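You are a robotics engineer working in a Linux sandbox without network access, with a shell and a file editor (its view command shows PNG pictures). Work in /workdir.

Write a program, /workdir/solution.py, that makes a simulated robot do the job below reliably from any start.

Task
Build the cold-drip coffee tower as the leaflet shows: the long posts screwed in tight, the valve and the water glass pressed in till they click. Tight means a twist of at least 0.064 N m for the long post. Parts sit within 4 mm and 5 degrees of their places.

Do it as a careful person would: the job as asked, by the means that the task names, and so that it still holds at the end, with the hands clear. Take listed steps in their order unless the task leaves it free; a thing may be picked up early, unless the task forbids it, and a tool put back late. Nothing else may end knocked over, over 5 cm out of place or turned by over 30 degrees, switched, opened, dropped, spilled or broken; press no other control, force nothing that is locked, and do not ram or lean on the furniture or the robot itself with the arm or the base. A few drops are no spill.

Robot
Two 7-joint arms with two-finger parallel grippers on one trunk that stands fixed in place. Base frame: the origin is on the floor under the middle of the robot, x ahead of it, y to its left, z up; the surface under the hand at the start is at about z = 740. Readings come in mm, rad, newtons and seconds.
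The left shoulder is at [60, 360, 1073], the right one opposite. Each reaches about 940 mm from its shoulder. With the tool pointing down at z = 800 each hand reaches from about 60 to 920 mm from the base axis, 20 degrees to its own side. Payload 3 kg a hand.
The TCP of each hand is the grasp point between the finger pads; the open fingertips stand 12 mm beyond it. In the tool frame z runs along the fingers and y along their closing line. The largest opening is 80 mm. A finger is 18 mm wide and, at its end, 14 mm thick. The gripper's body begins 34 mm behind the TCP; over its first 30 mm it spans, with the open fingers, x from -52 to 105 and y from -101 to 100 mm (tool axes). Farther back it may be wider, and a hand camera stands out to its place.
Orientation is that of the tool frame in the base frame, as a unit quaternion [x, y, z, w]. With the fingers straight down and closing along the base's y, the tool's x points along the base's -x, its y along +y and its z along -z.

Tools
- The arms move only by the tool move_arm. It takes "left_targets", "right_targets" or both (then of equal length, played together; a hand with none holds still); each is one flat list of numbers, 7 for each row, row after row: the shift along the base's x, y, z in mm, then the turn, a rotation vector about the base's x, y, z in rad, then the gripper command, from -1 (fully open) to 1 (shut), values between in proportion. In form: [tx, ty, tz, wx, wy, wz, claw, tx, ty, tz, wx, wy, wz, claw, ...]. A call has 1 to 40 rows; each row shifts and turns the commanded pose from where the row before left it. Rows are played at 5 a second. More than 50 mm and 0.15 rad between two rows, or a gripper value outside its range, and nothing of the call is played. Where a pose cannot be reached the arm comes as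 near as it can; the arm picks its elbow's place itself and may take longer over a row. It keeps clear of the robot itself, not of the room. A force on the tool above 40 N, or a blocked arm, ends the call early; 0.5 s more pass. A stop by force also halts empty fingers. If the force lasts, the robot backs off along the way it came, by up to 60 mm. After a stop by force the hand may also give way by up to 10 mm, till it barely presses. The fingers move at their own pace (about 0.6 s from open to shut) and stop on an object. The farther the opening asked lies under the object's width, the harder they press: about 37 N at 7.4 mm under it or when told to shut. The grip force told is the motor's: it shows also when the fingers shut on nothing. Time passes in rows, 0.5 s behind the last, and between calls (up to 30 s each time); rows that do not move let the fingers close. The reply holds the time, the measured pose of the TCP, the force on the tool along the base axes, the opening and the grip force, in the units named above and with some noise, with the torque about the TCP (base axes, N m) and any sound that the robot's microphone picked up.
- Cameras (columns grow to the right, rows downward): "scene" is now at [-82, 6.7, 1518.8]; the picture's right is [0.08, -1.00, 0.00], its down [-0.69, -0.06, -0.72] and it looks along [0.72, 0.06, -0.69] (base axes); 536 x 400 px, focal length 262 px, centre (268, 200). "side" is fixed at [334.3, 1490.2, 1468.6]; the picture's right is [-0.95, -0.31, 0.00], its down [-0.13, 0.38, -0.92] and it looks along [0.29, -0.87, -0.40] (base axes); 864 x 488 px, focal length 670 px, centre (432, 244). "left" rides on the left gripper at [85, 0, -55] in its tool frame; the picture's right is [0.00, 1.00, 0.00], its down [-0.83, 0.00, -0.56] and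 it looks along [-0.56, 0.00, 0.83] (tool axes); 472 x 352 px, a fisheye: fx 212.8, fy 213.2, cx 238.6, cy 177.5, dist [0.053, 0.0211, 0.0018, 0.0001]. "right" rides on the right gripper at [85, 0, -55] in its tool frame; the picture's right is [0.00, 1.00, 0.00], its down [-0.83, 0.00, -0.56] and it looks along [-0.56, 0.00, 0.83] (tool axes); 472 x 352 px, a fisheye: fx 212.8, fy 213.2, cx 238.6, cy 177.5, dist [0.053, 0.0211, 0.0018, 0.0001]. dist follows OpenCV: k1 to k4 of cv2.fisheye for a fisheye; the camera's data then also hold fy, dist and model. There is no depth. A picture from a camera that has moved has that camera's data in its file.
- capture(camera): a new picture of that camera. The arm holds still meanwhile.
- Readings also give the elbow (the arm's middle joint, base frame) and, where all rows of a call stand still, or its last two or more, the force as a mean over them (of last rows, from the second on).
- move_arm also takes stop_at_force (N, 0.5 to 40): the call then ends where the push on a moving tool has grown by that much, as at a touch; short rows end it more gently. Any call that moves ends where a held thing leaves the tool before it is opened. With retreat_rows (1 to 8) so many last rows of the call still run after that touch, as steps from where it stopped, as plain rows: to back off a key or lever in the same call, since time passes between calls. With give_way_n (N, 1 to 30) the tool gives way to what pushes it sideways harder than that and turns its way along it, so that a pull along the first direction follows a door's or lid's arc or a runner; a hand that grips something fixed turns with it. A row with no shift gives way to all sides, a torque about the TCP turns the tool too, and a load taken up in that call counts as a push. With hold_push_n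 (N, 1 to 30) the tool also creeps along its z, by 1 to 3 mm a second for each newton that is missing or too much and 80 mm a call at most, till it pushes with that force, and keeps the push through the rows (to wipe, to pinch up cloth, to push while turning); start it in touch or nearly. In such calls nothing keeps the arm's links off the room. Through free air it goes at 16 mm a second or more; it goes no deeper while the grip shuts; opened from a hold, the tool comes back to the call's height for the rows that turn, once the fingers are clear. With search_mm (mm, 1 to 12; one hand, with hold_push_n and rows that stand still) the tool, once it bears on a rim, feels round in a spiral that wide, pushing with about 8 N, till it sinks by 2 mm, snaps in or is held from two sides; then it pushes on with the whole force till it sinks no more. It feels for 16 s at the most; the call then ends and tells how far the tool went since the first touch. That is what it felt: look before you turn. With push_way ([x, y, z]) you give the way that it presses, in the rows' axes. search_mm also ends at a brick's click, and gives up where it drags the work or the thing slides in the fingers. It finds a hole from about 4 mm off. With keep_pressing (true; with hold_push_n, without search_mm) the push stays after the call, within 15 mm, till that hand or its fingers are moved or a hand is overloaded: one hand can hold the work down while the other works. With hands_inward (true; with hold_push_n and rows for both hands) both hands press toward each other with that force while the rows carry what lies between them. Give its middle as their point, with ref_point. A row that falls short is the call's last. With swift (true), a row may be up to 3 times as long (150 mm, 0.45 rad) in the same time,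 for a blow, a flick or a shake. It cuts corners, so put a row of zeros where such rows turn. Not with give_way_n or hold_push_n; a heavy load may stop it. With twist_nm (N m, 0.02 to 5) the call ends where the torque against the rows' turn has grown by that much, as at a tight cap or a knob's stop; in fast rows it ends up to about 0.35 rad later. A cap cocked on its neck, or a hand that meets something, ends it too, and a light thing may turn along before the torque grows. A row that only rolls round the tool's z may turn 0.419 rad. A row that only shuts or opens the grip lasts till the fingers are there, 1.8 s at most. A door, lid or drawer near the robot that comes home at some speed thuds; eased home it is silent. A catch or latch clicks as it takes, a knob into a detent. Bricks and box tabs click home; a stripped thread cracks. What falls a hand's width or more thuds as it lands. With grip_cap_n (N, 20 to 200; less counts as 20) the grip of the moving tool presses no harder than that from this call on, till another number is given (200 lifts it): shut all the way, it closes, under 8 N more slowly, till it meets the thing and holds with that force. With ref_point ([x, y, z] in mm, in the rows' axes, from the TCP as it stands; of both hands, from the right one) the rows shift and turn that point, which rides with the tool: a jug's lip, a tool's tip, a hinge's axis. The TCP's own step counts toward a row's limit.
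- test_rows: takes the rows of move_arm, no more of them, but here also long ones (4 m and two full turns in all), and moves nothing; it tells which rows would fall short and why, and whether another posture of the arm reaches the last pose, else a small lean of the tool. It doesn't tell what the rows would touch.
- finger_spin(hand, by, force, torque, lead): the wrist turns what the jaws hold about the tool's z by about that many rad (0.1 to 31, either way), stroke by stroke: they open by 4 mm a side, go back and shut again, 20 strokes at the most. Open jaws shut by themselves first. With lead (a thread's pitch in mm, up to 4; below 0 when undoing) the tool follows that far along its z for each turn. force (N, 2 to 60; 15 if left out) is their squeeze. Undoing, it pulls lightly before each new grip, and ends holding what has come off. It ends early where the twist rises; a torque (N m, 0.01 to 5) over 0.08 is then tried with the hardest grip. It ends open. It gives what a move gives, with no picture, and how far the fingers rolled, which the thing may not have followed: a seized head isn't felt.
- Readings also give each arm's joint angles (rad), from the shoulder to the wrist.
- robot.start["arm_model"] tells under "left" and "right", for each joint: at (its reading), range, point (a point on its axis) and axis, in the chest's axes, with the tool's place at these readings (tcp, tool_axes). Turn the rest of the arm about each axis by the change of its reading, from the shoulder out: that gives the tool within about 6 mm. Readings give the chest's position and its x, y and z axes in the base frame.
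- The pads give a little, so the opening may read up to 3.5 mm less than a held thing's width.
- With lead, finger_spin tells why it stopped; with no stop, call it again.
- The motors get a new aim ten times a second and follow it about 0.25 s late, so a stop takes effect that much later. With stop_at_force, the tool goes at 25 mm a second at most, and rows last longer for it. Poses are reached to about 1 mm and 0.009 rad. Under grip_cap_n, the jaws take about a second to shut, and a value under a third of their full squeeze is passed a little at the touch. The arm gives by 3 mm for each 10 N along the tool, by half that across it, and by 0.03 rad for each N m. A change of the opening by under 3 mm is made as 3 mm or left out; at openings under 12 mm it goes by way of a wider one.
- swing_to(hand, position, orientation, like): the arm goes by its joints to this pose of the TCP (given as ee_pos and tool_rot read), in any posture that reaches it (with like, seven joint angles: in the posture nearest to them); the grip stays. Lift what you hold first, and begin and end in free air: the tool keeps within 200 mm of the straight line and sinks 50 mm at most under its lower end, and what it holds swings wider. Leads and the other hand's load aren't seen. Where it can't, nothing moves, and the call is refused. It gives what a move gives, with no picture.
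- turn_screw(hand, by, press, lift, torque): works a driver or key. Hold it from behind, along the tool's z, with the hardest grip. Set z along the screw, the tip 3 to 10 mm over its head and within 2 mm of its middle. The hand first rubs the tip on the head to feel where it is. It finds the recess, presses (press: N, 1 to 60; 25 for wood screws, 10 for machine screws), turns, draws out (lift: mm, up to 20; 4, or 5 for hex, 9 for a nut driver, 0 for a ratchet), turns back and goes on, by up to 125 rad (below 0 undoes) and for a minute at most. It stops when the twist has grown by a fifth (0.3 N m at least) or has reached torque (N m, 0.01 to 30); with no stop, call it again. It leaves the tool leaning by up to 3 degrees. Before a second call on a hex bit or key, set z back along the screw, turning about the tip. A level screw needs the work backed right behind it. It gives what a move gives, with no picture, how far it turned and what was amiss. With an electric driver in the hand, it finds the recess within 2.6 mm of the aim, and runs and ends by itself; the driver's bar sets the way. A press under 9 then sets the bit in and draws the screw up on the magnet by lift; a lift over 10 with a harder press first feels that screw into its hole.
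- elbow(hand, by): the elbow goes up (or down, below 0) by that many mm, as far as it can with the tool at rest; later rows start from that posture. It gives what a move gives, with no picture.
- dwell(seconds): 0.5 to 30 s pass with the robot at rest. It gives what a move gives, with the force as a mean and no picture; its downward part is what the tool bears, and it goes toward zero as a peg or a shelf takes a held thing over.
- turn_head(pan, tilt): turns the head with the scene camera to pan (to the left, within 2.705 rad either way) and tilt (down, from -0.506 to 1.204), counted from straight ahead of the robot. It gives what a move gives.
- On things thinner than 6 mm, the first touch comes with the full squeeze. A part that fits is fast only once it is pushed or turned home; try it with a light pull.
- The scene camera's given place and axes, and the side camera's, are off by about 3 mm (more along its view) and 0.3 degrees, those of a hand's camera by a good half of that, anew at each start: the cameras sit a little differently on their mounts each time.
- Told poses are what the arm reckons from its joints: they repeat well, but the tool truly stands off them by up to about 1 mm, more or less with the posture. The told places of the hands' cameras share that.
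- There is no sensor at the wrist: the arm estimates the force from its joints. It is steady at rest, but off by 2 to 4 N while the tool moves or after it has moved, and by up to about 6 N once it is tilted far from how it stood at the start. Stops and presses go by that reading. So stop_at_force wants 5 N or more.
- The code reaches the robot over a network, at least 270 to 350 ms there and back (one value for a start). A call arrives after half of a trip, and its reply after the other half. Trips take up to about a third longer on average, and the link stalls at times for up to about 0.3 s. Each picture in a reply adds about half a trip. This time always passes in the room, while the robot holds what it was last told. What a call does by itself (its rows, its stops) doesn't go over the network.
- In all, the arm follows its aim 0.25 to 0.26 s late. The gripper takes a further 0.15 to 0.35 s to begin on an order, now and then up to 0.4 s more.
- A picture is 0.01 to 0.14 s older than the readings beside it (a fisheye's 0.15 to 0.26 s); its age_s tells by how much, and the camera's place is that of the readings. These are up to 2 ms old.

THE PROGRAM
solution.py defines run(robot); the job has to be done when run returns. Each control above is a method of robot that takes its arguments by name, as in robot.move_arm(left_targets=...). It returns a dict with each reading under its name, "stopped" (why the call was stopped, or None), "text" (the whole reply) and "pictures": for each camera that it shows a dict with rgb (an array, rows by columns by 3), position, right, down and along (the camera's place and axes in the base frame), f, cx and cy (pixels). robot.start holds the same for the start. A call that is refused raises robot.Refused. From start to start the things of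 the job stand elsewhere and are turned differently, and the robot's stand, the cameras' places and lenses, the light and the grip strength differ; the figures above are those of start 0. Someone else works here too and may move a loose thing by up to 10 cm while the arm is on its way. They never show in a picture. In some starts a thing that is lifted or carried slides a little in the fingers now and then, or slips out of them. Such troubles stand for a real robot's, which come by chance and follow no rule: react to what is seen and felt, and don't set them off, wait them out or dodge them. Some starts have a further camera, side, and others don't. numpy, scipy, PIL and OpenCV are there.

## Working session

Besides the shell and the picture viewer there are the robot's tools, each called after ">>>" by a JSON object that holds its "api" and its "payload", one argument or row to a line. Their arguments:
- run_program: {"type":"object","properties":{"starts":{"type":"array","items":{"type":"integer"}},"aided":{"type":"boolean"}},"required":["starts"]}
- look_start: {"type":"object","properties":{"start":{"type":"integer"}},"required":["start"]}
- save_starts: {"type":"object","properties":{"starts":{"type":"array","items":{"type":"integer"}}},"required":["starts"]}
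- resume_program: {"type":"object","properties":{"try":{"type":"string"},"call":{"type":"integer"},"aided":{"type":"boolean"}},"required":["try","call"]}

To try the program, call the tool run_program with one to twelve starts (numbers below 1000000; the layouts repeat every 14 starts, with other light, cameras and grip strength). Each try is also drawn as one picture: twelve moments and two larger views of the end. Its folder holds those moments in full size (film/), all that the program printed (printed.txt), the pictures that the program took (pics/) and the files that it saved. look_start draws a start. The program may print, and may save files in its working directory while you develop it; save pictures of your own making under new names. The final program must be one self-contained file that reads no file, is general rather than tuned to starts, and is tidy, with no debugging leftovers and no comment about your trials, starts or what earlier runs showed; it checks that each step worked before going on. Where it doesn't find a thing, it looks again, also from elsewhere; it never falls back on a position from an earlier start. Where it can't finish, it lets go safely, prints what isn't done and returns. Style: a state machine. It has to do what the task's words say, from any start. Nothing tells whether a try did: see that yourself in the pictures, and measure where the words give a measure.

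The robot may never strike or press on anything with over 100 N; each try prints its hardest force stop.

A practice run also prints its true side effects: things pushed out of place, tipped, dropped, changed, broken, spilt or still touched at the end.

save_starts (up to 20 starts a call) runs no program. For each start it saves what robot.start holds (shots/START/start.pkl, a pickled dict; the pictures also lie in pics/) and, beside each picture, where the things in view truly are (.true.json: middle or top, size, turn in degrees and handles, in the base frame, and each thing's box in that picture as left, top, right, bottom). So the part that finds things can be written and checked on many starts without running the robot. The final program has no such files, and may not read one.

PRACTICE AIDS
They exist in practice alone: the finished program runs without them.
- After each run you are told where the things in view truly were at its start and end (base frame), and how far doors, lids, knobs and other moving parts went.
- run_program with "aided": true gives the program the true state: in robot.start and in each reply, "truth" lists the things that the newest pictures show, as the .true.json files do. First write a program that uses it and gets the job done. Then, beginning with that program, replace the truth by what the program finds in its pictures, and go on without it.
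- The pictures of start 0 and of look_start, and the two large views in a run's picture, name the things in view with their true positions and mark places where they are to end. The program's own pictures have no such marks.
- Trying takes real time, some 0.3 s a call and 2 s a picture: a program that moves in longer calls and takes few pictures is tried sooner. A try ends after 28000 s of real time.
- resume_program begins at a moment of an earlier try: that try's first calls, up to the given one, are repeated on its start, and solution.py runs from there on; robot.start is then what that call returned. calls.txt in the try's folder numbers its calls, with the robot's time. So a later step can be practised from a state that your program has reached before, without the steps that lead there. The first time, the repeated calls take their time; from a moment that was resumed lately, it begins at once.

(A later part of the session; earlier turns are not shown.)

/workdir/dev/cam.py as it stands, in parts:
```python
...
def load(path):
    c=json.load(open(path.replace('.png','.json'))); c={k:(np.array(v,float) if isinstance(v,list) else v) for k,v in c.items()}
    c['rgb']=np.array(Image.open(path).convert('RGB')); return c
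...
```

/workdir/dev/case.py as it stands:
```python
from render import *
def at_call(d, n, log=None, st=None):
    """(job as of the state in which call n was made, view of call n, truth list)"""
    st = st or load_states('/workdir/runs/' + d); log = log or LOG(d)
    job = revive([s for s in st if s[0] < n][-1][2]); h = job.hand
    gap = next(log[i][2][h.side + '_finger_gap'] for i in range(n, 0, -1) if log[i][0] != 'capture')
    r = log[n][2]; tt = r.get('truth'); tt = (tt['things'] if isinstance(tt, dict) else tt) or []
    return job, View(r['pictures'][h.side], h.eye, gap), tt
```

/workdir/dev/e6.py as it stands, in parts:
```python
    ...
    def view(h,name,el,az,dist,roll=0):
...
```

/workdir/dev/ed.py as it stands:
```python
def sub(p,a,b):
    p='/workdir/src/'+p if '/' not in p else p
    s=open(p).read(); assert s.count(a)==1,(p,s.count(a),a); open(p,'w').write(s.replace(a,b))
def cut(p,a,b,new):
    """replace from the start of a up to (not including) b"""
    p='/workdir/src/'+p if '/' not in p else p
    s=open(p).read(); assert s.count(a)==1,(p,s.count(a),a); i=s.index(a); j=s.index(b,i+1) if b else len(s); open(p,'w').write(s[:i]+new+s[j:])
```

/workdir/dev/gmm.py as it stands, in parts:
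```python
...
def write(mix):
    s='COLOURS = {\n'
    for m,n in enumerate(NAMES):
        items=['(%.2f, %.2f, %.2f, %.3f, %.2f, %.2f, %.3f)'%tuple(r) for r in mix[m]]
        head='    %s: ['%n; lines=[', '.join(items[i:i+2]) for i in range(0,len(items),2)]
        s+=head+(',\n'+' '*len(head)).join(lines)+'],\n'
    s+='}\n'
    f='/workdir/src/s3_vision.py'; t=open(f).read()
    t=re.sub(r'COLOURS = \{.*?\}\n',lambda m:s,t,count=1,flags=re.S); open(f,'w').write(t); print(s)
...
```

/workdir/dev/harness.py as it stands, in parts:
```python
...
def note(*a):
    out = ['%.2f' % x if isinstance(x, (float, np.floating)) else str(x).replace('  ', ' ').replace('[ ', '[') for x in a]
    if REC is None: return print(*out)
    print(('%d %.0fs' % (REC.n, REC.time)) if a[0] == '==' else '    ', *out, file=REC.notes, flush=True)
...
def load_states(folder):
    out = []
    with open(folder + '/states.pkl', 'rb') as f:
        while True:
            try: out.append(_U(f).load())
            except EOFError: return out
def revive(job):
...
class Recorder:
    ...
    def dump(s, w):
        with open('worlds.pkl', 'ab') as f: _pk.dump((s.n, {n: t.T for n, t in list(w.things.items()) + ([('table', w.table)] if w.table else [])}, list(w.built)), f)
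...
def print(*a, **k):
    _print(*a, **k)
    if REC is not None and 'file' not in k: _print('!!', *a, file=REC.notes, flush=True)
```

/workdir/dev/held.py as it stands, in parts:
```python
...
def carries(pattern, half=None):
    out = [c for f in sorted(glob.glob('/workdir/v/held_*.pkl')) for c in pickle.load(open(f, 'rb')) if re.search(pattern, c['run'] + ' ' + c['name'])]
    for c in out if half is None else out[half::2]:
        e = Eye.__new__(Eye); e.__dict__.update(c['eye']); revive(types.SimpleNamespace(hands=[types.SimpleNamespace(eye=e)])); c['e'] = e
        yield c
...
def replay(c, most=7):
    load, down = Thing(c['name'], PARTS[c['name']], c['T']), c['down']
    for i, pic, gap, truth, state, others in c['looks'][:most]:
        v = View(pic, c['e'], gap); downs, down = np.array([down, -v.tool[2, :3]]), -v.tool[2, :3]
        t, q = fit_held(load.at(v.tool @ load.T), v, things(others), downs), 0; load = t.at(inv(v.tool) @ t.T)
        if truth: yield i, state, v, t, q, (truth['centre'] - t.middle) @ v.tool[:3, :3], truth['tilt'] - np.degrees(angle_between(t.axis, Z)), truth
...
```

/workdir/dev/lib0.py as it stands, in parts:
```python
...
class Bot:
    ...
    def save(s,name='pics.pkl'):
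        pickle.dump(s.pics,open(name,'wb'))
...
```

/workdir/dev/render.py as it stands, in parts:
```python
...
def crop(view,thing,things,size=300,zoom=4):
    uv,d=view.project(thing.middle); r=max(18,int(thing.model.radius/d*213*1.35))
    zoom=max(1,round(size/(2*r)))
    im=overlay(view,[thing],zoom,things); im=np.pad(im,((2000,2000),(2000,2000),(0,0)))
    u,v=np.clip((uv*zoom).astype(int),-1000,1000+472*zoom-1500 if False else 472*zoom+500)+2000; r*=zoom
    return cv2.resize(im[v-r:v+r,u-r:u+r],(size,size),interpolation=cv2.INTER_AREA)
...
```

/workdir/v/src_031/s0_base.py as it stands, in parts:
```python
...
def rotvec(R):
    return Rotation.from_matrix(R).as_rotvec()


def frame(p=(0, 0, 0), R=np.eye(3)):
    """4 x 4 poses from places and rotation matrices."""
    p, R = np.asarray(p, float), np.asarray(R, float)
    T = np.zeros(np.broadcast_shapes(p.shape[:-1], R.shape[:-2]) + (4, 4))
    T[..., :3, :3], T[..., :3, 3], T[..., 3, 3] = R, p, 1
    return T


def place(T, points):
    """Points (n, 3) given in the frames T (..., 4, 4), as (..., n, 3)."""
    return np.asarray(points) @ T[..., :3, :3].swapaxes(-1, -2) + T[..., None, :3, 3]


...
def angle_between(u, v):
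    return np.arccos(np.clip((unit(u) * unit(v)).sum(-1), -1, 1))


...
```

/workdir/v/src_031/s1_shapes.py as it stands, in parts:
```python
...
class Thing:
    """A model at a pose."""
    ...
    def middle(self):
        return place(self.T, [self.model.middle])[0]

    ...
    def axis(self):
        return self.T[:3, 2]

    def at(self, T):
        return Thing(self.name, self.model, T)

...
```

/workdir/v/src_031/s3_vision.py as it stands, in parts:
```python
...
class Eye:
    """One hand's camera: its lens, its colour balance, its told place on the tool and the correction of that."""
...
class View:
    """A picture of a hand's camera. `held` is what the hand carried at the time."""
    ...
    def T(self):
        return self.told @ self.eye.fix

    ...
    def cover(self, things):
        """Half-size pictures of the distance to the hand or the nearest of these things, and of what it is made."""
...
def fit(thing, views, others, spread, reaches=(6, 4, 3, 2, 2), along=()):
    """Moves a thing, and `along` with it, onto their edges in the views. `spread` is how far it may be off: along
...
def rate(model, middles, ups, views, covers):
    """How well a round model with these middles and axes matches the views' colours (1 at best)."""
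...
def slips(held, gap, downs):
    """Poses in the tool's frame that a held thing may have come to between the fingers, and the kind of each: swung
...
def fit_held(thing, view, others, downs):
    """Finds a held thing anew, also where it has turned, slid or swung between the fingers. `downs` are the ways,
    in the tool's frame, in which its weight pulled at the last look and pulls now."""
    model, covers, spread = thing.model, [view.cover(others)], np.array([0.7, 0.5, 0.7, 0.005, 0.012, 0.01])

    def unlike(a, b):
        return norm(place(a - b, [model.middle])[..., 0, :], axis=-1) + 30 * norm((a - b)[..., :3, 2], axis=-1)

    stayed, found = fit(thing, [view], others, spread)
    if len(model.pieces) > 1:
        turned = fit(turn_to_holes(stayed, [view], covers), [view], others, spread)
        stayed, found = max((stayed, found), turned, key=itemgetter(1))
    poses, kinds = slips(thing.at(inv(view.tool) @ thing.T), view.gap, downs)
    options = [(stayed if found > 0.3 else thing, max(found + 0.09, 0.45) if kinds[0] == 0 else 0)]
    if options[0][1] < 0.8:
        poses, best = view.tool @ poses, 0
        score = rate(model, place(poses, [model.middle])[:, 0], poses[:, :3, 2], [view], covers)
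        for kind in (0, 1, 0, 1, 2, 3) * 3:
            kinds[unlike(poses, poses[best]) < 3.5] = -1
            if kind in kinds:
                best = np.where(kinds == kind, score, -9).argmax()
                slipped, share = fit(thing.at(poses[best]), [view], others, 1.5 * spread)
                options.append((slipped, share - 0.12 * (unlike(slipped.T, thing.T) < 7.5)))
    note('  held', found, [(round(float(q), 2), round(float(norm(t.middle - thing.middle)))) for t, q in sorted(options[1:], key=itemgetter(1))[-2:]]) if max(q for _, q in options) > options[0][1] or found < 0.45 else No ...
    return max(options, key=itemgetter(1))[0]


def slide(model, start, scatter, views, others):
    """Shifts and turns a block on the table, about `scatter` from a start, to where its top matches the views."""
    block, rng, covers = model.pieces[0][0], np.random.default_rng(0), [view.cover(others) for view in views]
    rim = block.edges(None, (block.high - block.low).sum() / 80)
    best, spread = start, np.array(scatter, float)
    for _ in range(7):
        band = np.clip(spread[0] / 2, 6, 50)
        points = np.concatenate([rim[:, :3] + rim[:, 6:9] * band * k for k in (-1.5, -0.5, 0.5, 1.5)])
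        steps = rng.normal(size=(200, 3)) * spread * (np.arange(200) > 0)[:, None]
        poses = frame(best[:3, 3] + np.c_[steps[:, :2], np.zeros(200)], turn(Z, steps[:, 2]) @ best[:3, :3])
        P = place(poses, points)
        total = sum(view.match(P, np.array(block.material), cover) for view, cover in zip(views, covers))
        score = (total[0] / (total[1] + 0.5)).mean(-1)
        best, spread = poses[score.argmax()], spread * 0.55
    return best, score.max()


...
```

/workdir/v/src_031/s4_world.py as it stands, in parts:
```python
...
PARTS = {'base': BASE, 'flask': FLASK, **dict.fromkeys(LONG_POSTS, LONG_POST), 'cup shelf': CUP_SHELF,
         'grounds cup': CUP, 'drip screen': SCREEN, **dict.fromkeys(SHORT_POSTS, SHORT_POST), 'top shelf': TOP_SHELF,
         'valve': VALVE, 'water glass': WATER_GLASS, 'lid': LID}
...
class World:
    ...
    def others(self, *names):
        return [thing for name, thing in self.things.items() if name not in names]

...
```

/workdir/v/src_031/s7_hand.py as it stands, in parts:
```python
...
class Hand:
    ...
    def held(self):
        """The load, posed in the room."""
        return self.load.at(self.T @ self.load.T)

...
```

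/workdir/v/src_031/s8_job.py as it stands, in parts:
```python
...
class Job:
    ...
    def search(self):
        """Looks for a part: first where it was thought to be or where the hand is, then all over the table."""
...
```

```bash
cd /workdir && sed -i "s/^for kinds,bonus,least in .*/for kinds,bonus,least in ((('seat','up'),.06,.4),(('seat','up'),.04,.34),(('seat','up'),.04,.3),(('seat','up'),.02,.34),(('seat','up','cock'),.04,.34)):/" dev/chk2.py && ./py chk2.py; grep -h -A4 '== check drip screen' runs/0{28,33}*/notes.txt | grep sits | cut -c1-120 | head -50
```

```text
('033_start81', 543) lid 9 4.4 [('seat', np.float64(0.46)), ('up', np.float64(0.39)), ('up', np.float64(0.39)), ('tight', np.float64(0.46)), ('cock', np.float64(0.4)), ('cock', np.float64(0.38)), ('cock', np.float64(0.58)), ('cock', np.float64(0.61)), ('cock', np.float64(0.45)), ('cock', np.float64(0.33)), ('cock', np.float64(0.33)), ('cock', np.float64(0.41))]
('seat', 'up') 0.06 0.4
    flask 0 40 1 /43 | grounds cup 0 24 0 /41 | short post 1 46 4 /114 | lid 0 14 0 /34 | cup shelf 0 15 0 /42 | drip screen 18 3 0 /39 | top shelf 0 29 0 /38
('seat', 'up') 0.04 0.34
    flask 0 40 0 /43 | grounds cup 0 16 0 /41 | short post 0 45 0 /114 | lid 0 15 0 /34 | cup shelf 0 20 0 /42 | drip screen 18 3 0 /39 | top shelf 0 28 0 /38
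('seat', 'up') 0.04 0.3
    flask 0 40 0 /43 | grounds cup 0 16 0 /41 | short post 0 47 0 /114 | lid 0 15 0 /34 | cup shelf 0 24 0 /42 | drip screen 18 3 0 /39 | top shelf 0 28 0 /38
('seat', 'up') 0.02 0.34
    flask 0 37 0 /43 | grounds cup 0 12 0 /41 | short post 0 36 0 /114 | lid 0 14 0 /34 | cup shelf 0 16 0 /42 | drip screen 21 2 0 /39 | top shelf 0 20 0 /38
('seat', 'up', 'cock') 0.04 0.34
    flask 0 0 0 /43 | grounds cup 0 0 0 /41 | short post 13 10 0 /114 | lid 0 1 0 /34 | cup shelf 0 0 0 /42 | drip screen 18 0 0 /39 | top shelf 0 0 0 /38
     sits [0.57 0.43 0.34 0.4 0.26] [0.94 0.25 0.59] 0.35
     sits [0.52 0.41 0.26 0.27 0.17] [0.87 -0.22 0.88] 1.05
     sits [0.4 0.34 0.44 0.44 0.32] [-0.08 -0.21 11.97] 0.05
     sits [0.46 0.38 0.3 0.27 0.22] [0.67 -0.03 0.86] 0.40
     sits [0.63 0.47 0.39 0.4 0.25] [0.57 0.28 0.77] 0.13
     sits [0.42 0.43 0.5 0.45 0.37] [0.16 -0.32 7.76] 0.23
     sits [0.43 0.38 0.45 0.38 0.3 ] [-0.25 -0.47 7.57] 0.26
     sits [0.62 0.47 0.37 0.41 0.28] [0.43 0.87 1.08] 0.39
     sits [0.58 0.39 0.32 0.35 0.21] [0.55 -0.29 0.23] 0.29
     sits [0.38 0.38 0.45 0.43 0.27] [-0.08 -0.24 7.84] 0.22
     sits [0.58 0.4 0.35 0.36 0.23] [0.22 0.3 0.45] 0.47
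     sits [0.54 0.4 0.39 0.34 0.34] [-0.73 -0.48 0.22] 0.18
     sits [0.37 0.42 0.45 0.46 0.38] [-0.19 -0.47 11.75] 0.22
     sits [0.45 0.42 0.47 0.48 0.36] [0.55 -0.26 11.78] 0.22
     sits [0.45 0.41 0.47 0.3 0.27] [-0.16 -0.12 7.82] 0.39
     sits [0.58 0.45 0.36 0.39 0.24] [0.66 0.7 1.08] 0.27
     sits [0.44 0.34 0.22 0.19 0.15] [0.74 0.22 1. ] 0.33
     sits [0.56 0.42 0.3 0.28 0.25] [0.49 0.29 0.7 ] 0.22
     sits [0.44 0.41 0.47 0.41 0.33] [0.05 -0.46 7.69] 0.19
```

```bash
cd /workdir && for f in runs/0{23,24,27,28,33}*/notes.txt; do awk '/== check drip screen/{p=1;s=""} p&&/sits/{s=s $0} p&&/== (accept|recover)/{if(gsub(/sits/,"sits",s)>1)print s, $4; p=0}' $f; done | sed 's/  */ /g' | cut -c1-170; grep -c 'not in its seat' runs/0{23,24,27,28,33}*/notes.txt | grep -v ':0'
```

```text
 sits [0.38 0.41 0.48 0.48 0.33] [-0.13 -0.13 7.89] 0.12 sits [0.47 0.47 0.47 0.45 0.31] [0.1 0.65 7.58] 0.32 recover
 sits [0.41 0.37 0.45 0.33 0.28] [-0.13 0.29 7.78] 0.15 sits [0.59 0.51 0.47 0.42 0.31] [1.21 -0.69 1.23] 0.28 accept
 sits [0.3 0.31 0.38 0.31 0.25] [-0.72 -0.4 7.78] 0.33 sits [0.59 0.51 0.49 0.43 0.34] [0.54 -1.31 1.11] 0.14 accept
 sits [0.44 0.38 0.47 0.49 0.35] [0.59 0.26 11.81] 0.11 sits [0.55 0.48 0.45 0.37 0.3 ] [0.56 0.75 0.58] 0.33 accept
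 sits [0.34 0.29 0.38 0.27 0.2 ] [-0.3 -0.05 7.72] 0.14 sits [0.55 0.46 0.44 0.38 0.27] [0.62 -0.28 1.07] 0.12 accept
 sits [0.36 0.27 0.27 0.36 0.23] [-0.3 0.05 11.59] 0.26 sits [0.58 0.44 0.41 0.4 0.29] [0.77 -0.56 0.98] 0.82 accept
 sits [0.39 0.34 0.45 0.37 0.31] [-0.02 -0.01 7.96] 0.31 sits [0.56 0.48 0.45 0.42 0.3 ] [0.22 1.17 0.57] 0.29 accept
 sits [0.41 0.4 0.47 0.49 0.37] [-0.29 -0.35 11.77] 0.07 sits [0.58 0.5 0.46 0.45 0.35] [-0.35 1.1 0.86] 0.36 accept
 sits [0.39 0.39 0.45 0.43 0.34] [0.53 -0.38 7.62] 0.27 sits [0.57 0.45 0.44 0.4 0.32] [0.7 1.26 0.85] 0.18 accept
 sits [0.4 0.34 0.44 0.44 0.32] [-0.08 -0.21 11.97] 0.05 sits [0.59 0.5 0.48 0.42 0.35] [-0.07 0.3 0.99] 0.20 accept
 sits [0.42 0.43 0.5 0.45 0.37] [0.16 -0.32 7.76] 0.23 sits [0.61 0.5 0.48 0.43 0.33] [0.72 0.52 0.98] 0.44 accept
 sits [0.43 0.38 0.45 0.38 0.3 ] [-0.25 -0.47 7.57] 0.26 sits [0.54 0.52 0.48 0.43 0.33] [0.38 -0.21 0.75] 0.21 accept
 sits [0.38 0.38 0.45 0.43 0.27] [-0.08 -0.24 7.84] 0.22 sits [0.52 0.48 0.44 0.4 0.29] [-0.61 0.38 0.69] 0.44 accept
 sits [0.37 0.42 0.45 0.46 0.38] [-0.19 -0.47 11.75] 0.22 sits [0.56 0.49 0.45 0.38 0.3 ] [0.12 0.97 0.8 ] 0.34 accept
 sits [0.45 0.42 0.47 0.48 0.36] [0.55 -0.26 11.78] 0.22 sits [0.64 0.53 0.48 0.42 0.31] [0.5 -0.45 0.74] 0.49 accept
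 sits [0.45 0.41 0.47 0.3 0.27] [-0.16 -0.12 7.82] 0.39 sits [0.53 0.49 0.45 0.4 0.31] [1. 0.46 0.64] 0.29 accept
 sits [0.44 0.41 0.47 0.41 0.33] [0.05 -0.46 7.69] 0.19 sits [0.6 0.53 0.49 0.45 0.37] [0.19 -0.4 0.93] 0.75 accept
runs/023_start33/notes.txt:1
```

```bash
cd /workdir && cat dev/slid.py; ./py - <<'EOF'
from case import *
d='033_start81'; log=LOG(d); st=load_states('/workdir/runs/'+d)
job,v,tt=at_call(d,532,log,st); h=job.hand
thing=h.load.at(v.tool@h.load.T); others=job.world.others(); downs=np.array([job.down,-v.tool[2,:3]]); tr=[t for t in tt if t['name']=='walnut lid'][0]
model, covers, spread = thing.model, [v.cover(others)], np.array([0.7, 0.5, 0.7, 0.005, 0.012, 0.01])
poses,kinds=slips(thing.at(inv(v.tool)@thing.T),v.gap,downs); poses=v.tool@poses; best=0
score = rate(model, place(poses, [model.middle])[:, 0], poses[:, :3, 2], [v], covers)
def unlike(a, b):
    return norm(place(a - b, [model.middle])[..., 0, :], axis=-1) + 30 * norm((a - b)[..., :3, 2], axis=-1)
print(thing.middle-tr['centre'],np.degrees(angle_between(thing.axis,Z)))
for kind in (0, 1, 0, 1, 2, 3) * 3:
    kinds[unlike(poses, poses[best]) < 3.5] = -1
    if kind in kinds:
        best = np.where(kinds == kind, score, -9).argmax()
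        s, share = fit(thing.at(poses[best]), [v], others, 1.5 * spread)
        print(kind,round(score[best],2),round(share,2),s.middle-tr['centre'],np.degrees(angle_between(s.axis,Z)).round(1),unlike(s.T,thing.T).round(1))
EOF
```

```text
"""slid.py PATTERN half: fit_held with the prior put off as by a slide or swing; the reference is the recorded estimate where that was right"""
from held import *
rng = np.random.default_rng(1)
stats = {}; t0 = time.time(); n = 0; out = []
for c in carries(sys.argv[1], int(sys.argv[2]) if len(sys.argv) > 2 else None):
    load, down = Thing(c['name'], PARTS[c['name']], c['T']), c['down']; kind = c['name'].rstrip(' 123')
    for i, pic, gap, truth, state, others in c['looks'][:2]:
        v = View(pic, c['e'], gap); downs, down = np.array([down, -v.tool[2, :3]]), -v.tool[2, :3]
        t = load.at(v.tool @ load.T)
        if not truth or norm(truth['centre'] - t.middle) > 3.5 or abs(truth['tilt'] - np.degrees(angle_between(t.axis, Z))) > 3: break
        d = unit(down * [1, 0, 1]); rng = np.random.default_rng(i)
        s = rng.uniform(6, 20); a = rng.uniform(0.15, 0.5) * (np.sign(angle_about(Y, place(load.T, [load.model.middle])[0], d)) or 1)
        for what, M in (('none', np.eye(4)), ('slide', frame(s * d)), ('swing', frame(R=turn(Y, a)))):
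            if what == 'swing' and abs(angle_about(Y, place(load.T, [load.model.middle])[0], d)) < 0.3: M = frame(R=turn(Y, a / 2))
            prior = load.at(v.tool @ inv(M) @ load.T)
            pads = [grid(span(*PAD[:, 0], 3), [side * gap / 2], span(*PAD[:, 1], 2.5)) for side in (-1, 1)]
            if what != 'none' and abs(np.mean([prior.distance(place(v.tool, p)).min() for p in pads]) + 0.8) > 1.8: continue
            f, q = fit_held(prior, v, things(others), downs), 0; n += 1
            e = norm(place(f.T, [[0, 0, 0]]) - place(t.T, [[0, 0, 0]])); dt = np.degrees(angle_between(f.axis, t.axis))
            ok = e < (3 if what == 'none' else 4.5) and dt < 5
            stats.setdefault(kind, {}).setdefault(what, []).append(ok)
            if not ok: out.append('%s:%d %s %s q%.2f e%.0f t%.0f' % (c['run'], i, kind, what, q, e, dt))
pickle.dump((stats, out), open('/workdir/v/slid_%s.pkl' % (sys.argv[2] if len(sys.argv) > 2 else 0), 'wb')); print('%.2f s a look' % ((time.time() - t0) / n))
[ 0.34 -0.62  6.09] 0.28164346005871593
0 0.26 0.37 [-2.81  2.67  4.78] 11.9 10.9
1 0.28 0.61 [ 0.3  -0.71  1.66] 0.3 4.5
0 0.22 0.26 [-1.16  0.82  5.47] 5.6 5.1
1 0.25 0.59 [ 1.26 -1.81  0.14] 0.4 6.3
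2 0.33 0.52 [-0.11 -0.14  2.33] 4.0 5.9
3 0.37 0.54 [ 1.92 -2.67  1.52] 8.4 9.7
0 0.19 0.25 [-3.73  3.4   5.51] 16.7 14.4
1 0.2 0.28 [ 1.74 -2.61 -5.15] 0.3 11.6
0 0.11 0.26 [ 2.71 -2.39  6.52] 10.1 8.3
1 0.02 0.2 [ 0.46 -0.62 10.34] 0.3 4.3
2 0.24 0.64 [ 2.46 -2.62  0.21] 4.5 9.0
3 0.36 0.56 [ 3.83 -4.1  -0.1 ] 11.2 13.8
0 0.06 0.24 [ 3.09 -3.36  6.57] 14.5 11.5
0 0.05 0.28 [ 0.44 -1.55  5.87] 4.4 3.3
2 0.24 0.5 [ 0.91 -1.53 -0.58] 3.7 8.6
3 0.35 0.53 [-0.73  0.62  2.07] 9.8 9.4
```

```bash
cd /workdir && cat dev/held.py; ls -la v/held_* | wc -l; du -ch v/held_* | tail -1; ./py mkheld.py /workdir/runs/027_* /workdir/runs/028_* /workdir/runs/033_* | wc -l; ls v/held_* | wc -l
```

```text
"""held.py PATTERN half: replays fit_held along the recorded carries"""
from render import *
import re, types, lab
lab.note = lambda *a: None
def carries(pattern, half=None):
    out = [c for f in sorted(glob.glob('/workdir/v/held_*.pkl')) for c in pickle.load(open(f, 'rb')) if re.search(pattern, c['run'] + ' ' + c['name'])]
    for c in out if half is None else out[half::2]:
        e = Eye.__new__(Eye); e.__dict__.update(c['eye']); revive(types.SimpleNamespace(hands=[types.SimpleNamespace(eye=e)])); c['e'] = e
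        yield c
def things(others): return [Thing(n, {**PARTS, 'post board': POST_BOARD, 'glass board': GLASS_BOARD, 'leaflet': LEAFLET}[n], T) for n, T in others]
def replay(c, most=7):
    load, down = Thing(c['name'], PARTS[c['name']], c['T']), c['down']
    for i, pic, gap, truth, state, others in c['looks'][:most]:
        v = View(pic, c['e'], gap); downs, down = np.array([down, -v.tool[2, :3]]), -v.tool[2, :3]
        t, q = fit_held(load.at(v.tool @ load.T), v, things(others), downs), 0; load = t.at(inv(v.tool) @ t.T)
        if truth: yield i, state, v, t, q, (truth['centre'] - t.middle) @ v.tool[:3, :3], truth['tilt'] - np.degrees(angle_between(t.axis, Z)), truth
if __name__ == '__main__':
    stats = {}; t0 = time.time(); n = 0
    for c in carries(sys.argv[1], int(sys.argv[2]) if len(sys.argv) > 2 else None):
        bad = []
        for i, state, v, t, q, e, dt, _ in replay(c):
            n += 1; stats.setdefault(c['name'].rstrip(' 123'), []).append(np.r_[e, dt, q])
            if norm(e) > 2.6 or abs(dt) > 3.5: bad.append('%d%s %.2f %s %+.0f' % (i, state[0], q, e.round().astype(int), dt))
        if bad: print(c['run'], c['name'], len(bad), '/', min(7, len(c['looks'])), '|', ' | '.join(bad[:1] + bad[1:][-1:]))
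    for k, s in stats.items(): s = np.array(s); print(k, len(s), 'bad', ((norm(s[:, :3], axis=1) > 2.6) | (abs(s[:, 3]) > 3.5)).sum(), 'median', np.median(s, 0), 'abs', np.median(abs(s[:, :4]), 0))
    print('%.2f s a look' % ((time.time() - t0) / n))
12
354M	total
32
44
```

```bash
cd /workdir && ./py - <<'EOF'
from ed import *
sub('/workdir/dev/held.py','''    out = [c for f in sorted(glob.glob('/workdir/v/held_*.pkl')) for c in pickle.load(open(f, 'rb')) if re.search(pattern, c['run'] + ' ' + c['name'])]
    for c in out if half is None else out[half::2]:
''','''    files = sorted(glob.glob('/workdir/v/held_*.pkl'))
    for c in (c for f in (files if half is None else files[half::2]) for c in pickle.load(open(f, 'rb')) if re.search(pattern, c['run'] + ' ' + c['name'])):
''')
EOF
cat > dev/real.py <<'EOF'
"""lists the real in-hand shifts by the truth, saves those carries"""
from held import *
keep=[]; n=0
for c in carries('.'):
    load=Thing(c['name'],PARTS[c['name']],c['T']); prev=load.middle; n+=1; ev=[]; dt0=0
    for i,pic,gap,truth,state,others in c['looks'][:4]:
        if not truth: continue
        tool=View(pic,c['e'],gap).tool; m=place(inv(tool),[truth['centre']])[0]; down=-tool[2,:3]
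        dt=truth['tilt']-np.degrees(angle_between((tool@load.T)[:3,2],Z))
        if norm(m-prev)>3.5 or abs(dt-dt0)>4: ev.append('%d%s move %s down %s tilt %+.0f'%(i,state[0],(m-prev).round().astype(int),down.round(1),dt-dt0))
        prev,dt0=m,dt
    if ev: print(c['run'],c['name'],load.middle.round().astype(int),*ev); c.pop('e'); c['looks']=c['looks'][:4]; keep.append(c)
print(n,len(keep)); pickle.dump(keep,open('/workdir/v/realslips.pkl','wb'))
EOF
./py real.py | sed 's/  */ /g'
```

```text
017_start2 drip screen [-3 0 18] 295l move [11 0 1] down [-0.1 0. 1. ] tilt +6
017_start3 water glass [16 0 18] 506l move [-1 0 3] down [-0.7 -0.1 0.7] tilt +0
021_start0 drip screen [ 4 0 18] 289i move [-1 -1 -1] down [ 0.2 -0. 1. ] tilt +4
021_start0 valve [-20 0 23] 414l move [ 2 4 -3] down [ 0.4 -0. 0.9] tilt +3 416i move [-1 0 -1] down [-0.7 0. 0.7] tilt +7 424p move [ 2 -3 0] down [-0.7 -0. 0.7] tilt -11
022_start29 flask [ 9 0 33] 58l move [1 1 4] down [0.3 0. 1. ] tilt -0
022_start29 drip screen [ 4 0 18] 377l move [1 0 2] down [ 0.2 -0. 1. ] tilt -5 379i move [ 1 -1 0] down [0.3 0. 1. ] tilt +10
022_start32 long post 3 [ 0 0 41] 186l move [-1 0 19] down [0. 0. 1.] tilt -0 188i move [12 -1 -1] down [-0. -0. 1.] tilt +12
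022_start32 water glass [-38 0 8] 616l move [-1 0 4] down [-0. 0.4 0.9] tilt -0
022_start35 flask [ 1 0 34] 59l move [0 0 4] down [0. 0. 1.] tilt -0
022_start35 drip screen [ 3 0 19] 338i move [ 0 -1 0] down [ 0.3 -0. 1. ] tilt +5
027_start60 cup shelf [ -1 -50 0] 246i move [0 1 5] down [0. 0. 1.] tilt +1
027_start61 lid [ 0 0 13] 453i move [-1 1 -1] down [ 0. -0. 1.] tilt +4
027_start62 grounds cup [ 8 0 33] 286l move [ 8 0 37] down [0.3 0. 1. ] tilt -0
027_start63 long post 1 [ 0 0 42] 120l move [ 3 -1 1] down [ 0. -0. 1.] tilt -1
027_start63 long post 2 [ 0 0 41] 218l move [ 1 -1 37] down [-0. 0. 1.] tilt +1
027_start63 water glass [22 0 26] 566l move [-3 1 2] down [-0.7 0.1 0.7] tilt +1
028_start72 long post 3 [ 0 0 42] 194l move [-1 -1 22] down [-0. -0. 1.] tilt +1
028_start72 drip screen [ 4 0 18] 295l move [-1 2 3] down [-0.1 0. 1. ] tilt +2
028_start73 top shelf [ 3 0 15] 375i move [0 0 4] down [ 0.3 -0. 1. ] tilt -0
028_start74 water glass [-36 0 8] 451l move [-5 -2 4] down [-0. 0.5 0.9] tilt +0
028_start75 long post 1 [ 0 0 42] 71l move [ 1 0 20] down [0. 0. 1.] tilt -0
028_start75 short post 1 [ 1 0 24] 357l move [ 2 0 16] down [ 0. -0. 1.] tilt -0
028_start77 flask [ 0 0 31] 51l move [ 0 -1 6] down [-0.3 -0.1 1. ] tilt -0
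028_start77 valve [13 0 28] 442i move [0 1 2] down [ 0.5 -0. 0.9] tilt +5
028_start77 water glass [15 0 19] 462l move [-11 1 16] down [-0.7 -0.1 0.7] tilt -30 464i move [3 1 0] down [0.7 0. 0.7] tilt +60 466i move [-1 -1 1] down [0.3 0. 1. ] tilt -59
028_start78 top shelf [ 0 0 13] 392i move [0 0 6] down [ 0. -0. 1.] tilt +1
033_start105 long post 3 [ 0 0 42] 306l move [4 0 0] down [-0. 0. 1.] tilt -0
033_start79 flask [ 0 0 34] 57l move [ 2 -1 5] down [-0. 0. 1.] tilt -0
033_start79 valve [24 0 18] 405i move [ 4 -1 -1] down [0.9 0. 0.5] tilt +2
033_start80 short post 2 [ 0 0 19] 343l move [ 1 -1 18] down [ 0. -0. 1.] tilt -0
033_start81 valve [19 0 23] 486i move [4 1 0] down [0.7 0. 0.7] tilt +2
033_start81 lid [ 3 0 16] 532i move [1 1 4] down [0.3 0. 1. ] tilt -1
033_start82 cup shelf [ 0 50 -1] 279l move [-1 0 25] down [ 0. -0. 1.] tilt -0
033_start85 flask [ 7 0 32] 58l move [ 0 -1 3] down [ 0.3 -0. 1. ] tilt -0
033_start89 top shelf [-1 0 13] 384i move [0 0 4] down [0. 0. 1.] tilt -0
033_start91 flask [ 8 0 33] 49l move [0 0 4] down [-0. 0. 1.] tilt +0
634 36
```

```bash
cd /workdir && cat > dev/real2.py <<'EOF'
from held import *
C=pickle.load(open('/workdir/v/realslips.pkl','rb')); bad=0; n=0
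for c in C[int(sys.argv[1])::2]:
    e = Eye.__new__(Eye); e.__dict__.update(c['eye']); revive(types.SimpleNamespace(hands=[types.SimpleNamespace(eye=e)])); c['e'] = e
    out=[]
    for i,state,v,t,q,err,dt,_ in replay(c,3):
        n+=1
        if norm(err)>3 or abs(dt)>3.5: out.append('%d%s %s %+.0f'%(i,state[0],err.round().astype(int),dt)); bad+=1
    if out: print(c['run'],c['name'],*out)
print('BAD',bad,n)
EOF
dev/par.sh real2.py 0 1 > v/before.txt; cat v/before.txt
./py - <<'EOF'
from ed import *
f='/workdir/src/s3_vision.py'
cut(f,"    options = [(stayed if found > 0.3","def slide(",'''    kept, bar = stayed if found > 0.3 else thing, max(found + 0.09, 0.45) if kinds[0] == 0 else 0
    if bar >= 0.8:
        return kept
    poses, best, options = view.tool @ poses, 0, []
    score = rate(model, place(poses, [model.middle])[:, 0], poses[:, :3, 2], [view], covers)
    for kind in (0, 1, 0, 1, 2, 3) * 3:
        kinds[unlike(poses, poses[best]) < 3.5] = -1
        if kind in kinds:
            best = np.where(kinds == kind, score, -9).argmax()
            slipped, share = fit(thing.at(poses[best]), [view], others, 1.5 * spread)
            options.append((slipped, share, share - (0.02, 0, 0.06, 0.06)[kind]))
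    if all(share - 0.12 * (unlike(slipped.T, thing.T) < 7.5) <= bar for slipped, share, _ in options):
        return kept
    note('  held', found, [(round(float(q), 2), round(float(norm(t.middle - thing.middle)))) for t, q, _ in sorted(options, key=itemgetter(2))[-2:]])  # DEBUG
    return max(options, key=itemgetter(2))[0]


''')
EOF
sed -n '/^def fit_held/,/^def slide/p' src/s3_vision.py | tail -24; dev/par.sh real2.py 0 1 > v/after.txt; diff v/before.txt v/after.txt
```

```text
017_start2 drip screen 295l [ 7 -2 -7] +18
021_start0 drip screen 291i [-1 -1 3] +1
027_start62 grounds cup 286l [-2 0 42] -17
027_start63 long post 2 218l [ 6 -1 1] -5 220l [ 5 -1 2] -6 222i [ 4 -1 2] +5
028_start77 flask 51l [-1 -2 5] +0 53i [-1 0 4] +1 55i [0 0 4] +1
028_start77 water glass 462l [-11 1 16] -30
033_start105 long post 3 306l [4 0 0] -0 308i [4 0 0] -0 310i [3 0 0] -0
033_start82 cup shelf 279l [ 0 0 11] -1
BAD 14 48
021_start0 valve 414l [ 2 4 -2] +4 416i [ 1 4 -3] +11 418i [ 1 4 -3] +11
022_start32 water glass 616l [-1 0 4] -1 618l [-2 0 5] +3
027_start63 long post 1 120l [ 4 -1 1] -0 124i [ 3 -1 1] +1
028_start72 drip screen 295l [-1 1 3] +2 297i [-2 0 3] +2 299i [-2 0 3] +1
028_start74 water glass 451l [-5 -2 4] +0 453l [-6 -3 4] +2
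028_start77 valve 442i [-1 1 4] +5 444i [-1 2 4] +5
033_start79 flask 57l [ 2 -1 3] -0
033_start81 lid 532i [ 4 0 -1] -5 534i [ 3 -1 -1] +5
BAD 17 50

    stayed, found = fit(thing, [view], others, spread)
    if len(model.pieces) > 1:
        turned = fit(turn_to_holes(stayed, [view], covers), [view], others, spread)
        stayed, found = max((stayed, found), turned, key=itemgetter(1))
    poses, kinds = slips(thing.at(inv(view.tool) @ thing.T), view.gap, downs)
    kept, bar = stayed if found > 0.3 else thing, max(found + 0.09, 0.45) if kinds[0] == 0 else 0
    if bar >= 0.8:
        return kept
    poses, best, options = view.tool @ poses, 0, []
    score = rate(model, place(poses, [model.middle])[:, 0], poses[:, :3, 2], [view], covers)
    for kind in (0, 1, 0, 1, 2, 3) * 3:
        kinds[unlike(poses, poses[best]) < 3.5] = -1
        if kind in kinds:
            best = np.where(kinds == kind, score, -9).argmax()
            slipped, share = fit(thing.at(poses[best]), [view], others, 1.5 * spread)
            options.append((slipped, share, share - (0.02, 0, 0.06, 0.06)[kind]))
    if all(share - 0.12 * (unlike(slipped.T, thing.T) < 7.5) <= bar for slipped, share, _ in options):
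        return kept
    note('  held', found, [(round(float(q), 2), round(float(norm(t.middle - thing.middle)))) for t, q, _ in sorted(options, key=itemgetter(2))[-2:]])  # DEBUG
    return max(options, key=itemgetter(2))[0]


def slide(model, start, scatter, views, others):
3,4c3
< 027_start62 grounds cup 286l [-2 0 42] -17
< 027_start63 long post 2 218l [ 6 -1 1] -5 220l [ 5 -1 2] -6 222i [ 4 -1 2] +5
---
> 027_start62 grounds cup 286l [10 0 41] -0
9c8
< BAD 14 48
---
> BAD 11 48
17,18c16
< 033_start81 lid 532i [ 4 0 -1] -5 534i [ 3 -1 -1] +5
< BAD 17 50
---
> BAD 15 50
```

```bash
cd /workdir && sed -n '/plan long post 1/,/plan cup shelf/p' runs/033_start105/notes.txt | grep -v '^ *\[[0-9]*\] \|stroke' | sed 's/  */ /g' | cut -c1-130 | awk '!/peck/||n++<8' | awk '!/^ load/||m++<14' | head -90
```

```text
 plan long post 1 l c0.0 tilt0 phi-0 h107 seat
99 233s == grasp long post 1
 follow 0.64 [0.36 0.5 -0.42] 0.52
 follow 0.71 [0.15 0.42 -0.48] 0.59
 gap 0.50 [-0.14 -0.36 -0.28]
109 262s == lift long post 1
111 264s == carry long post 1
 setting l c0.3 tilt1 phi-1 h106
112 268s == insert long post 1
 tower 0.72 0 [0.17 0. 0.61] [-0.2 0.36 -1.71] 
 tower 0.72 0 [0.07 -0.05 0.59] [-0.22 0.56 -0.13] 
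 peck [0. 0.] 0.00 -> [0.07 0.34 5.96] True
118 278s == press long post 1
118 278s == reach_post long post 1
118 278s == screw long post 1
148 342s == tighten long post 1
 spin 2.48 23.89 3 [-0.1 0.36 115.1 ]
 spin 0.04 23.92 2 [0.7 0.1 115.9]
157 382s == accept long post 1
 tower 0.70 0 [-0.25 -0.28 0.39] [-0.12 0.33 0.65] 
 TRUTH long post 1 [0.6 0.2 0.1] 0 base [0.6 1.4 -0. ] 0
158 382s == choose long post 1
 plan long post 2 l c0.0 tilt0 phi-0 h107 seat
158 382s == grasp long post 2
 follow 0.73 [-0.26 -1.27 -0.18] 1.08
 follow 0.77 [0.23 -1.05 0.37] 1.09
 followed WRONG [-0.2 3.1 -0.6] tilt -1 yaw 0.0
 gap 0.50 [-0.13 0.41 -0.03]
167 401s == lift long post 2
 load [0.15 -0.11 -0.15] 0.23 gap 14.90 WRONG [-0.1 3.2 -0. ] tilt -0 yaw 0.0
169 403s == carry long post 2
 setting l c0.2 tilt0 phi-0 h106
170 406s == insert long post 2
 tower 0.73 0 [0.31 0.35 0.76] [0.15 0.21 -2.59] WRONG [0.2 1. -0.8] tilt -0 yaw 2.2
 load [0.35 -0.26 -0.03] 0.30 gap 14.90 WRONG [1.4 2.7 -0.3] tilt 1 yaw 0.0
 tower 0.72 0 [-0.08 -0.2 0.78] [0.17 0.22 0.04] WRONG [0.3 1.3 -0.8] tilt -0 yaw 2.2
 peck [0. 0.] 0.00 -> [0.13 -0.31 10.3 ] True
 load [0.09 -0.29 -0.05] 0.17 gap 14.90 WRONG [1.7 2.5 -0.5] tilt 1 yaw 0.0
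 peck [-0.22 0.51] 0.00 -> [-0.34 1.34 10.56] True
 peck [-0.72 0.08] 0.00 -> [-0.29 -0.02 10.37] True
 load [-0.1 0.08 0.11] 0.09 gap 14.90 WRONG [1.8 3. -0.5] tilt 1 yaw 0.0
 peck [0.65 0.71] 0.00 -> [0.03 0.97 10.07] True
 load [0.02 -0.18 -0.1 ] 0.11 gap 14.90 WRONG [2.1 2.4 -0.3] tilt 1 yaw 0.0
 peck [0.72 0.11] 0.00 -> [0.72 -1.3 10.36] True
 peck [0.72 0.11] 0.00 -> [0.98 0.73 10.49] True
 load [0.05 -0.14 0.07] 0.07 gap 14.90 WRONG [2. 2.8 -0.4] tilt 1 yaw 0.0
 peck [-0.68 -0.82] 0.00 -> [-0.43 -0.75 10.11] True
 load [-0.14 -0.06 0.09] 0.08 gap 14.90 WRONG [2.1 2.9 0. ] tilt 1 yaw 0.0
 load [0.11 -0.04 0.02] 0.09 gap 14.90 WRONG [2.3 2.6 -0. ] tilt 2 yaw 0.0
 load [-0.22 -0.01 0.03] 0.10 gap 14.90 WRONG [2. 2.8 0.4] tilt 1 yaw 0.0
 load [-0.2 -0.06 0. ] 0.09 gap 14.90 WRONG [1.5 2.7 0.1] tilt 1 yaw 0.0
 load [0.11 -0.01 -0.02] 0.08 gap 14.90 WRONG [1.9 3.5 -0.2] tilt 1 yaw 0.0
 load [-0.02 -0.02 0.1 ] 0.03 gap 14.90 WRONG [1.6 3.1 0.6] tilt 1 yaw 0.0
 load [-0.08 -0.14 -0.02] 0.04 gap 14.90 WRONG [2.2 3.4 0.3] tilt 1 yaw 0.0
 load [-0.11 0.09 0. ] 0.06 gap 14.90 WRONG [2.4 3. 0.3] tilt 1 yaw 0.0
!! long post 2: it does not go in
238 505s == recover long post 2
240 508s == carry long post 2
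 setting l c0.2 tilt1 phi-1 h107
241 511s == insert long post 2
 tower 0.68 0 [-0. -0.14 0.82] [0.09 0.33 0.88] 
 tower 0.70 0 [-0.07 -0.03 1.02] [0.18 0.44 -0.03] WRONG [0.3 1.4 -1.1] tilt -0 yaw 1.3
255 532s == press long post 2
255 532s == reach_post long post 2
255 532s == screw long post 2
285 600s == tighten long post 2
 spin 1.52 22.75 3 [-0.08 0.21 115.4 ]
 spin 0.04 22.79 2 [-0.2 0.2 115.5]
294 640s == accept long post 2
 tower 0.72 0 [0.31 -0.12 1.1 ] [-0.25 0.15 -0.28] 
 TRUTH long post 2 [0. 0.7 0.1] 0 base [0.5 1.3 -0. ] 0
295 640s == choose long post 2
 plan long post 3 l c0.0 tilt1 phi0 h107 seat
295 640s == grasp long post 3
 follow 0.72 [0.32 -1.19 -0.26] 0.64
 follow 0.76 [0.78 -1.47 0.53] 1.28
 followed WRONG [-0.9 3.5 -0.8] tilt -1 yaw 0.0
 gap 0.50 [0. 0.59 0.55]
304 658s == lift long post 3
306 660s == carry long post 3
 setting l c0.2 tilt0 phi0 h106
307 665s == insert long post 3
 tower 0.62 0 [-0.24 0.47 0.57] [0.21 -0.01 0.25] 
 tower 0.61 0 [0.15 -0.25 0.78] [0.16 0.01 0.08] 
317 681s == press long post 3
317 681s == reach_post long post 3
317 681s == screw long post 3
347 749s == tighten long post 3
 spin 2.06 23.34 3 [-1.11 -0.4 116.5 ]
 spin 0.04 23.37 2 [-1. -0.7 116.4]
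```

```bash
cd /workdir && for f in runs/0{23,24,27,28,33}*/notes.txt; do awk -v f=$f '/== insert/{if(n>2)printf "%s %s %d; ", substr(f,6,12), name, n; n=0; name=$5" "$6" "$7} /peck/{n++} END{if(n>2)printf "%s %s %d; ", substr(f,6,12), name, n}' $f; done; echo; ./py - <<'EOF'
from case import *
d='033_start105'; log=LOG(d); st=load_states('/workdir/runs/'+d); ims=[]
for n,c in ((161,167),(163,167),(168,169),(173,238)):
    if log[n][0]!='capture': print(n,[l[0] for l in log[n-2:n+3]]); continue
    job,v,tt=at_call(d,n,log,st)
    t=job.world['long post 2'] if n<167 else job.hand.load.at(v.tool@job.hand.load.T)
    tr=min([x for x in tt if x['name']=='long post'],key=lambda x:norm(t.middle-x['centre']))
    t=t.at(frame(np.array(tr['centre'])-t.model.middle)); ims.append(crop(v,t,job.world.others(),450))
    print(n,fit(t,[v],job.world.others(t.name),(1.5,1.5,1.5,.03,.03,.03))[0].middle-t.middle, v.T[:3,3]-t.middle)
print(job.hand.eye.fix[:3,3],np.degrees(rotvec(job.hand.eye.fix[:3,:3])))
Image=__import__('PIL.Image').Image
Image.fromarray(np.hstack(ims)).save('/workdir/v/a.png')
EOF
```

```text
023_start31/ long post 3 6; 023_start39/ water glass  10; 027_start59/ short post 1 15; 027_start63/ long post 1 11; 027_start63/ long post 2 14; 027_start65/ water glass  6; 028_start72/ top shelf  3; 028_start75/ long post 2 6; 033_start105 long post 2 16; 033_start105 long post 2 3; 
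161 ['move_arm', 'capture', 'move_arm', 'capture', 'move_arm']
163 ['move_arm', 'capture', 'move_arm', 'move_arm', 'capture']
168 ['move_arm', 'move_arm', 'move_arm', 'capture', 'move_arm']
173 [-0.71 -1.73  1.27] [50.21 63.62 96.36]
[0.92 1.4  1.77] [-0.17  0.06  0.01]
```

```bash
cd /workdir && ./py - <<'EOF'
from case import *
d='033_start105'; log=LOG(d); st=load_states('/workdir/runs/'+d); ims=[]
for n in (160,162,169,173):
    job,v,tt=at_call(d,n,log,st)
    t=job.world['long post 2'] if n<167 else job.hand.load.at(v.tool@job.hand.load.T)
    tr=min([x for x in tt if x['name']=='long post'],key=lambda x:norm(t.middle-x['centre']))
    t=t.at(frame(np.array(tr['centre'])-t.model.middle)); ims.append(crop(v,t,job.world.others(),450))
    f=fit(t,[v],job.world.others(t.name),(1.5,1.5,1.5,.03,.03,.03))[0]
    print(n,f.middle-t.middle,np.degrees(f.axis[:2]), v.T[:3,3]-t.middle)
Image=__import__('PIL.Image').Image
Image.fromarray(np.vstack([np.hstack(ims[:2]),np.hstack(ims[2:])])).save('/workdir/v/a.png')
EOF
```

```text
160 [-0.16 -1.54  0.11] [ 0.32 -0.2 ] [ -6.02  80.91 168.33]
162 [ 0.28 -1.77  1.  ] [-0.06  0.23] [ -4.23  80.51 132.12]
169 [-0.06 -1.05 -0.23] [-0.11  0.87] [-4.74 79.51 97.42]
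173 [-0.71 -1.73  1.27] [ 0.53 -0.05] [50.21 63.62 96.36]
```

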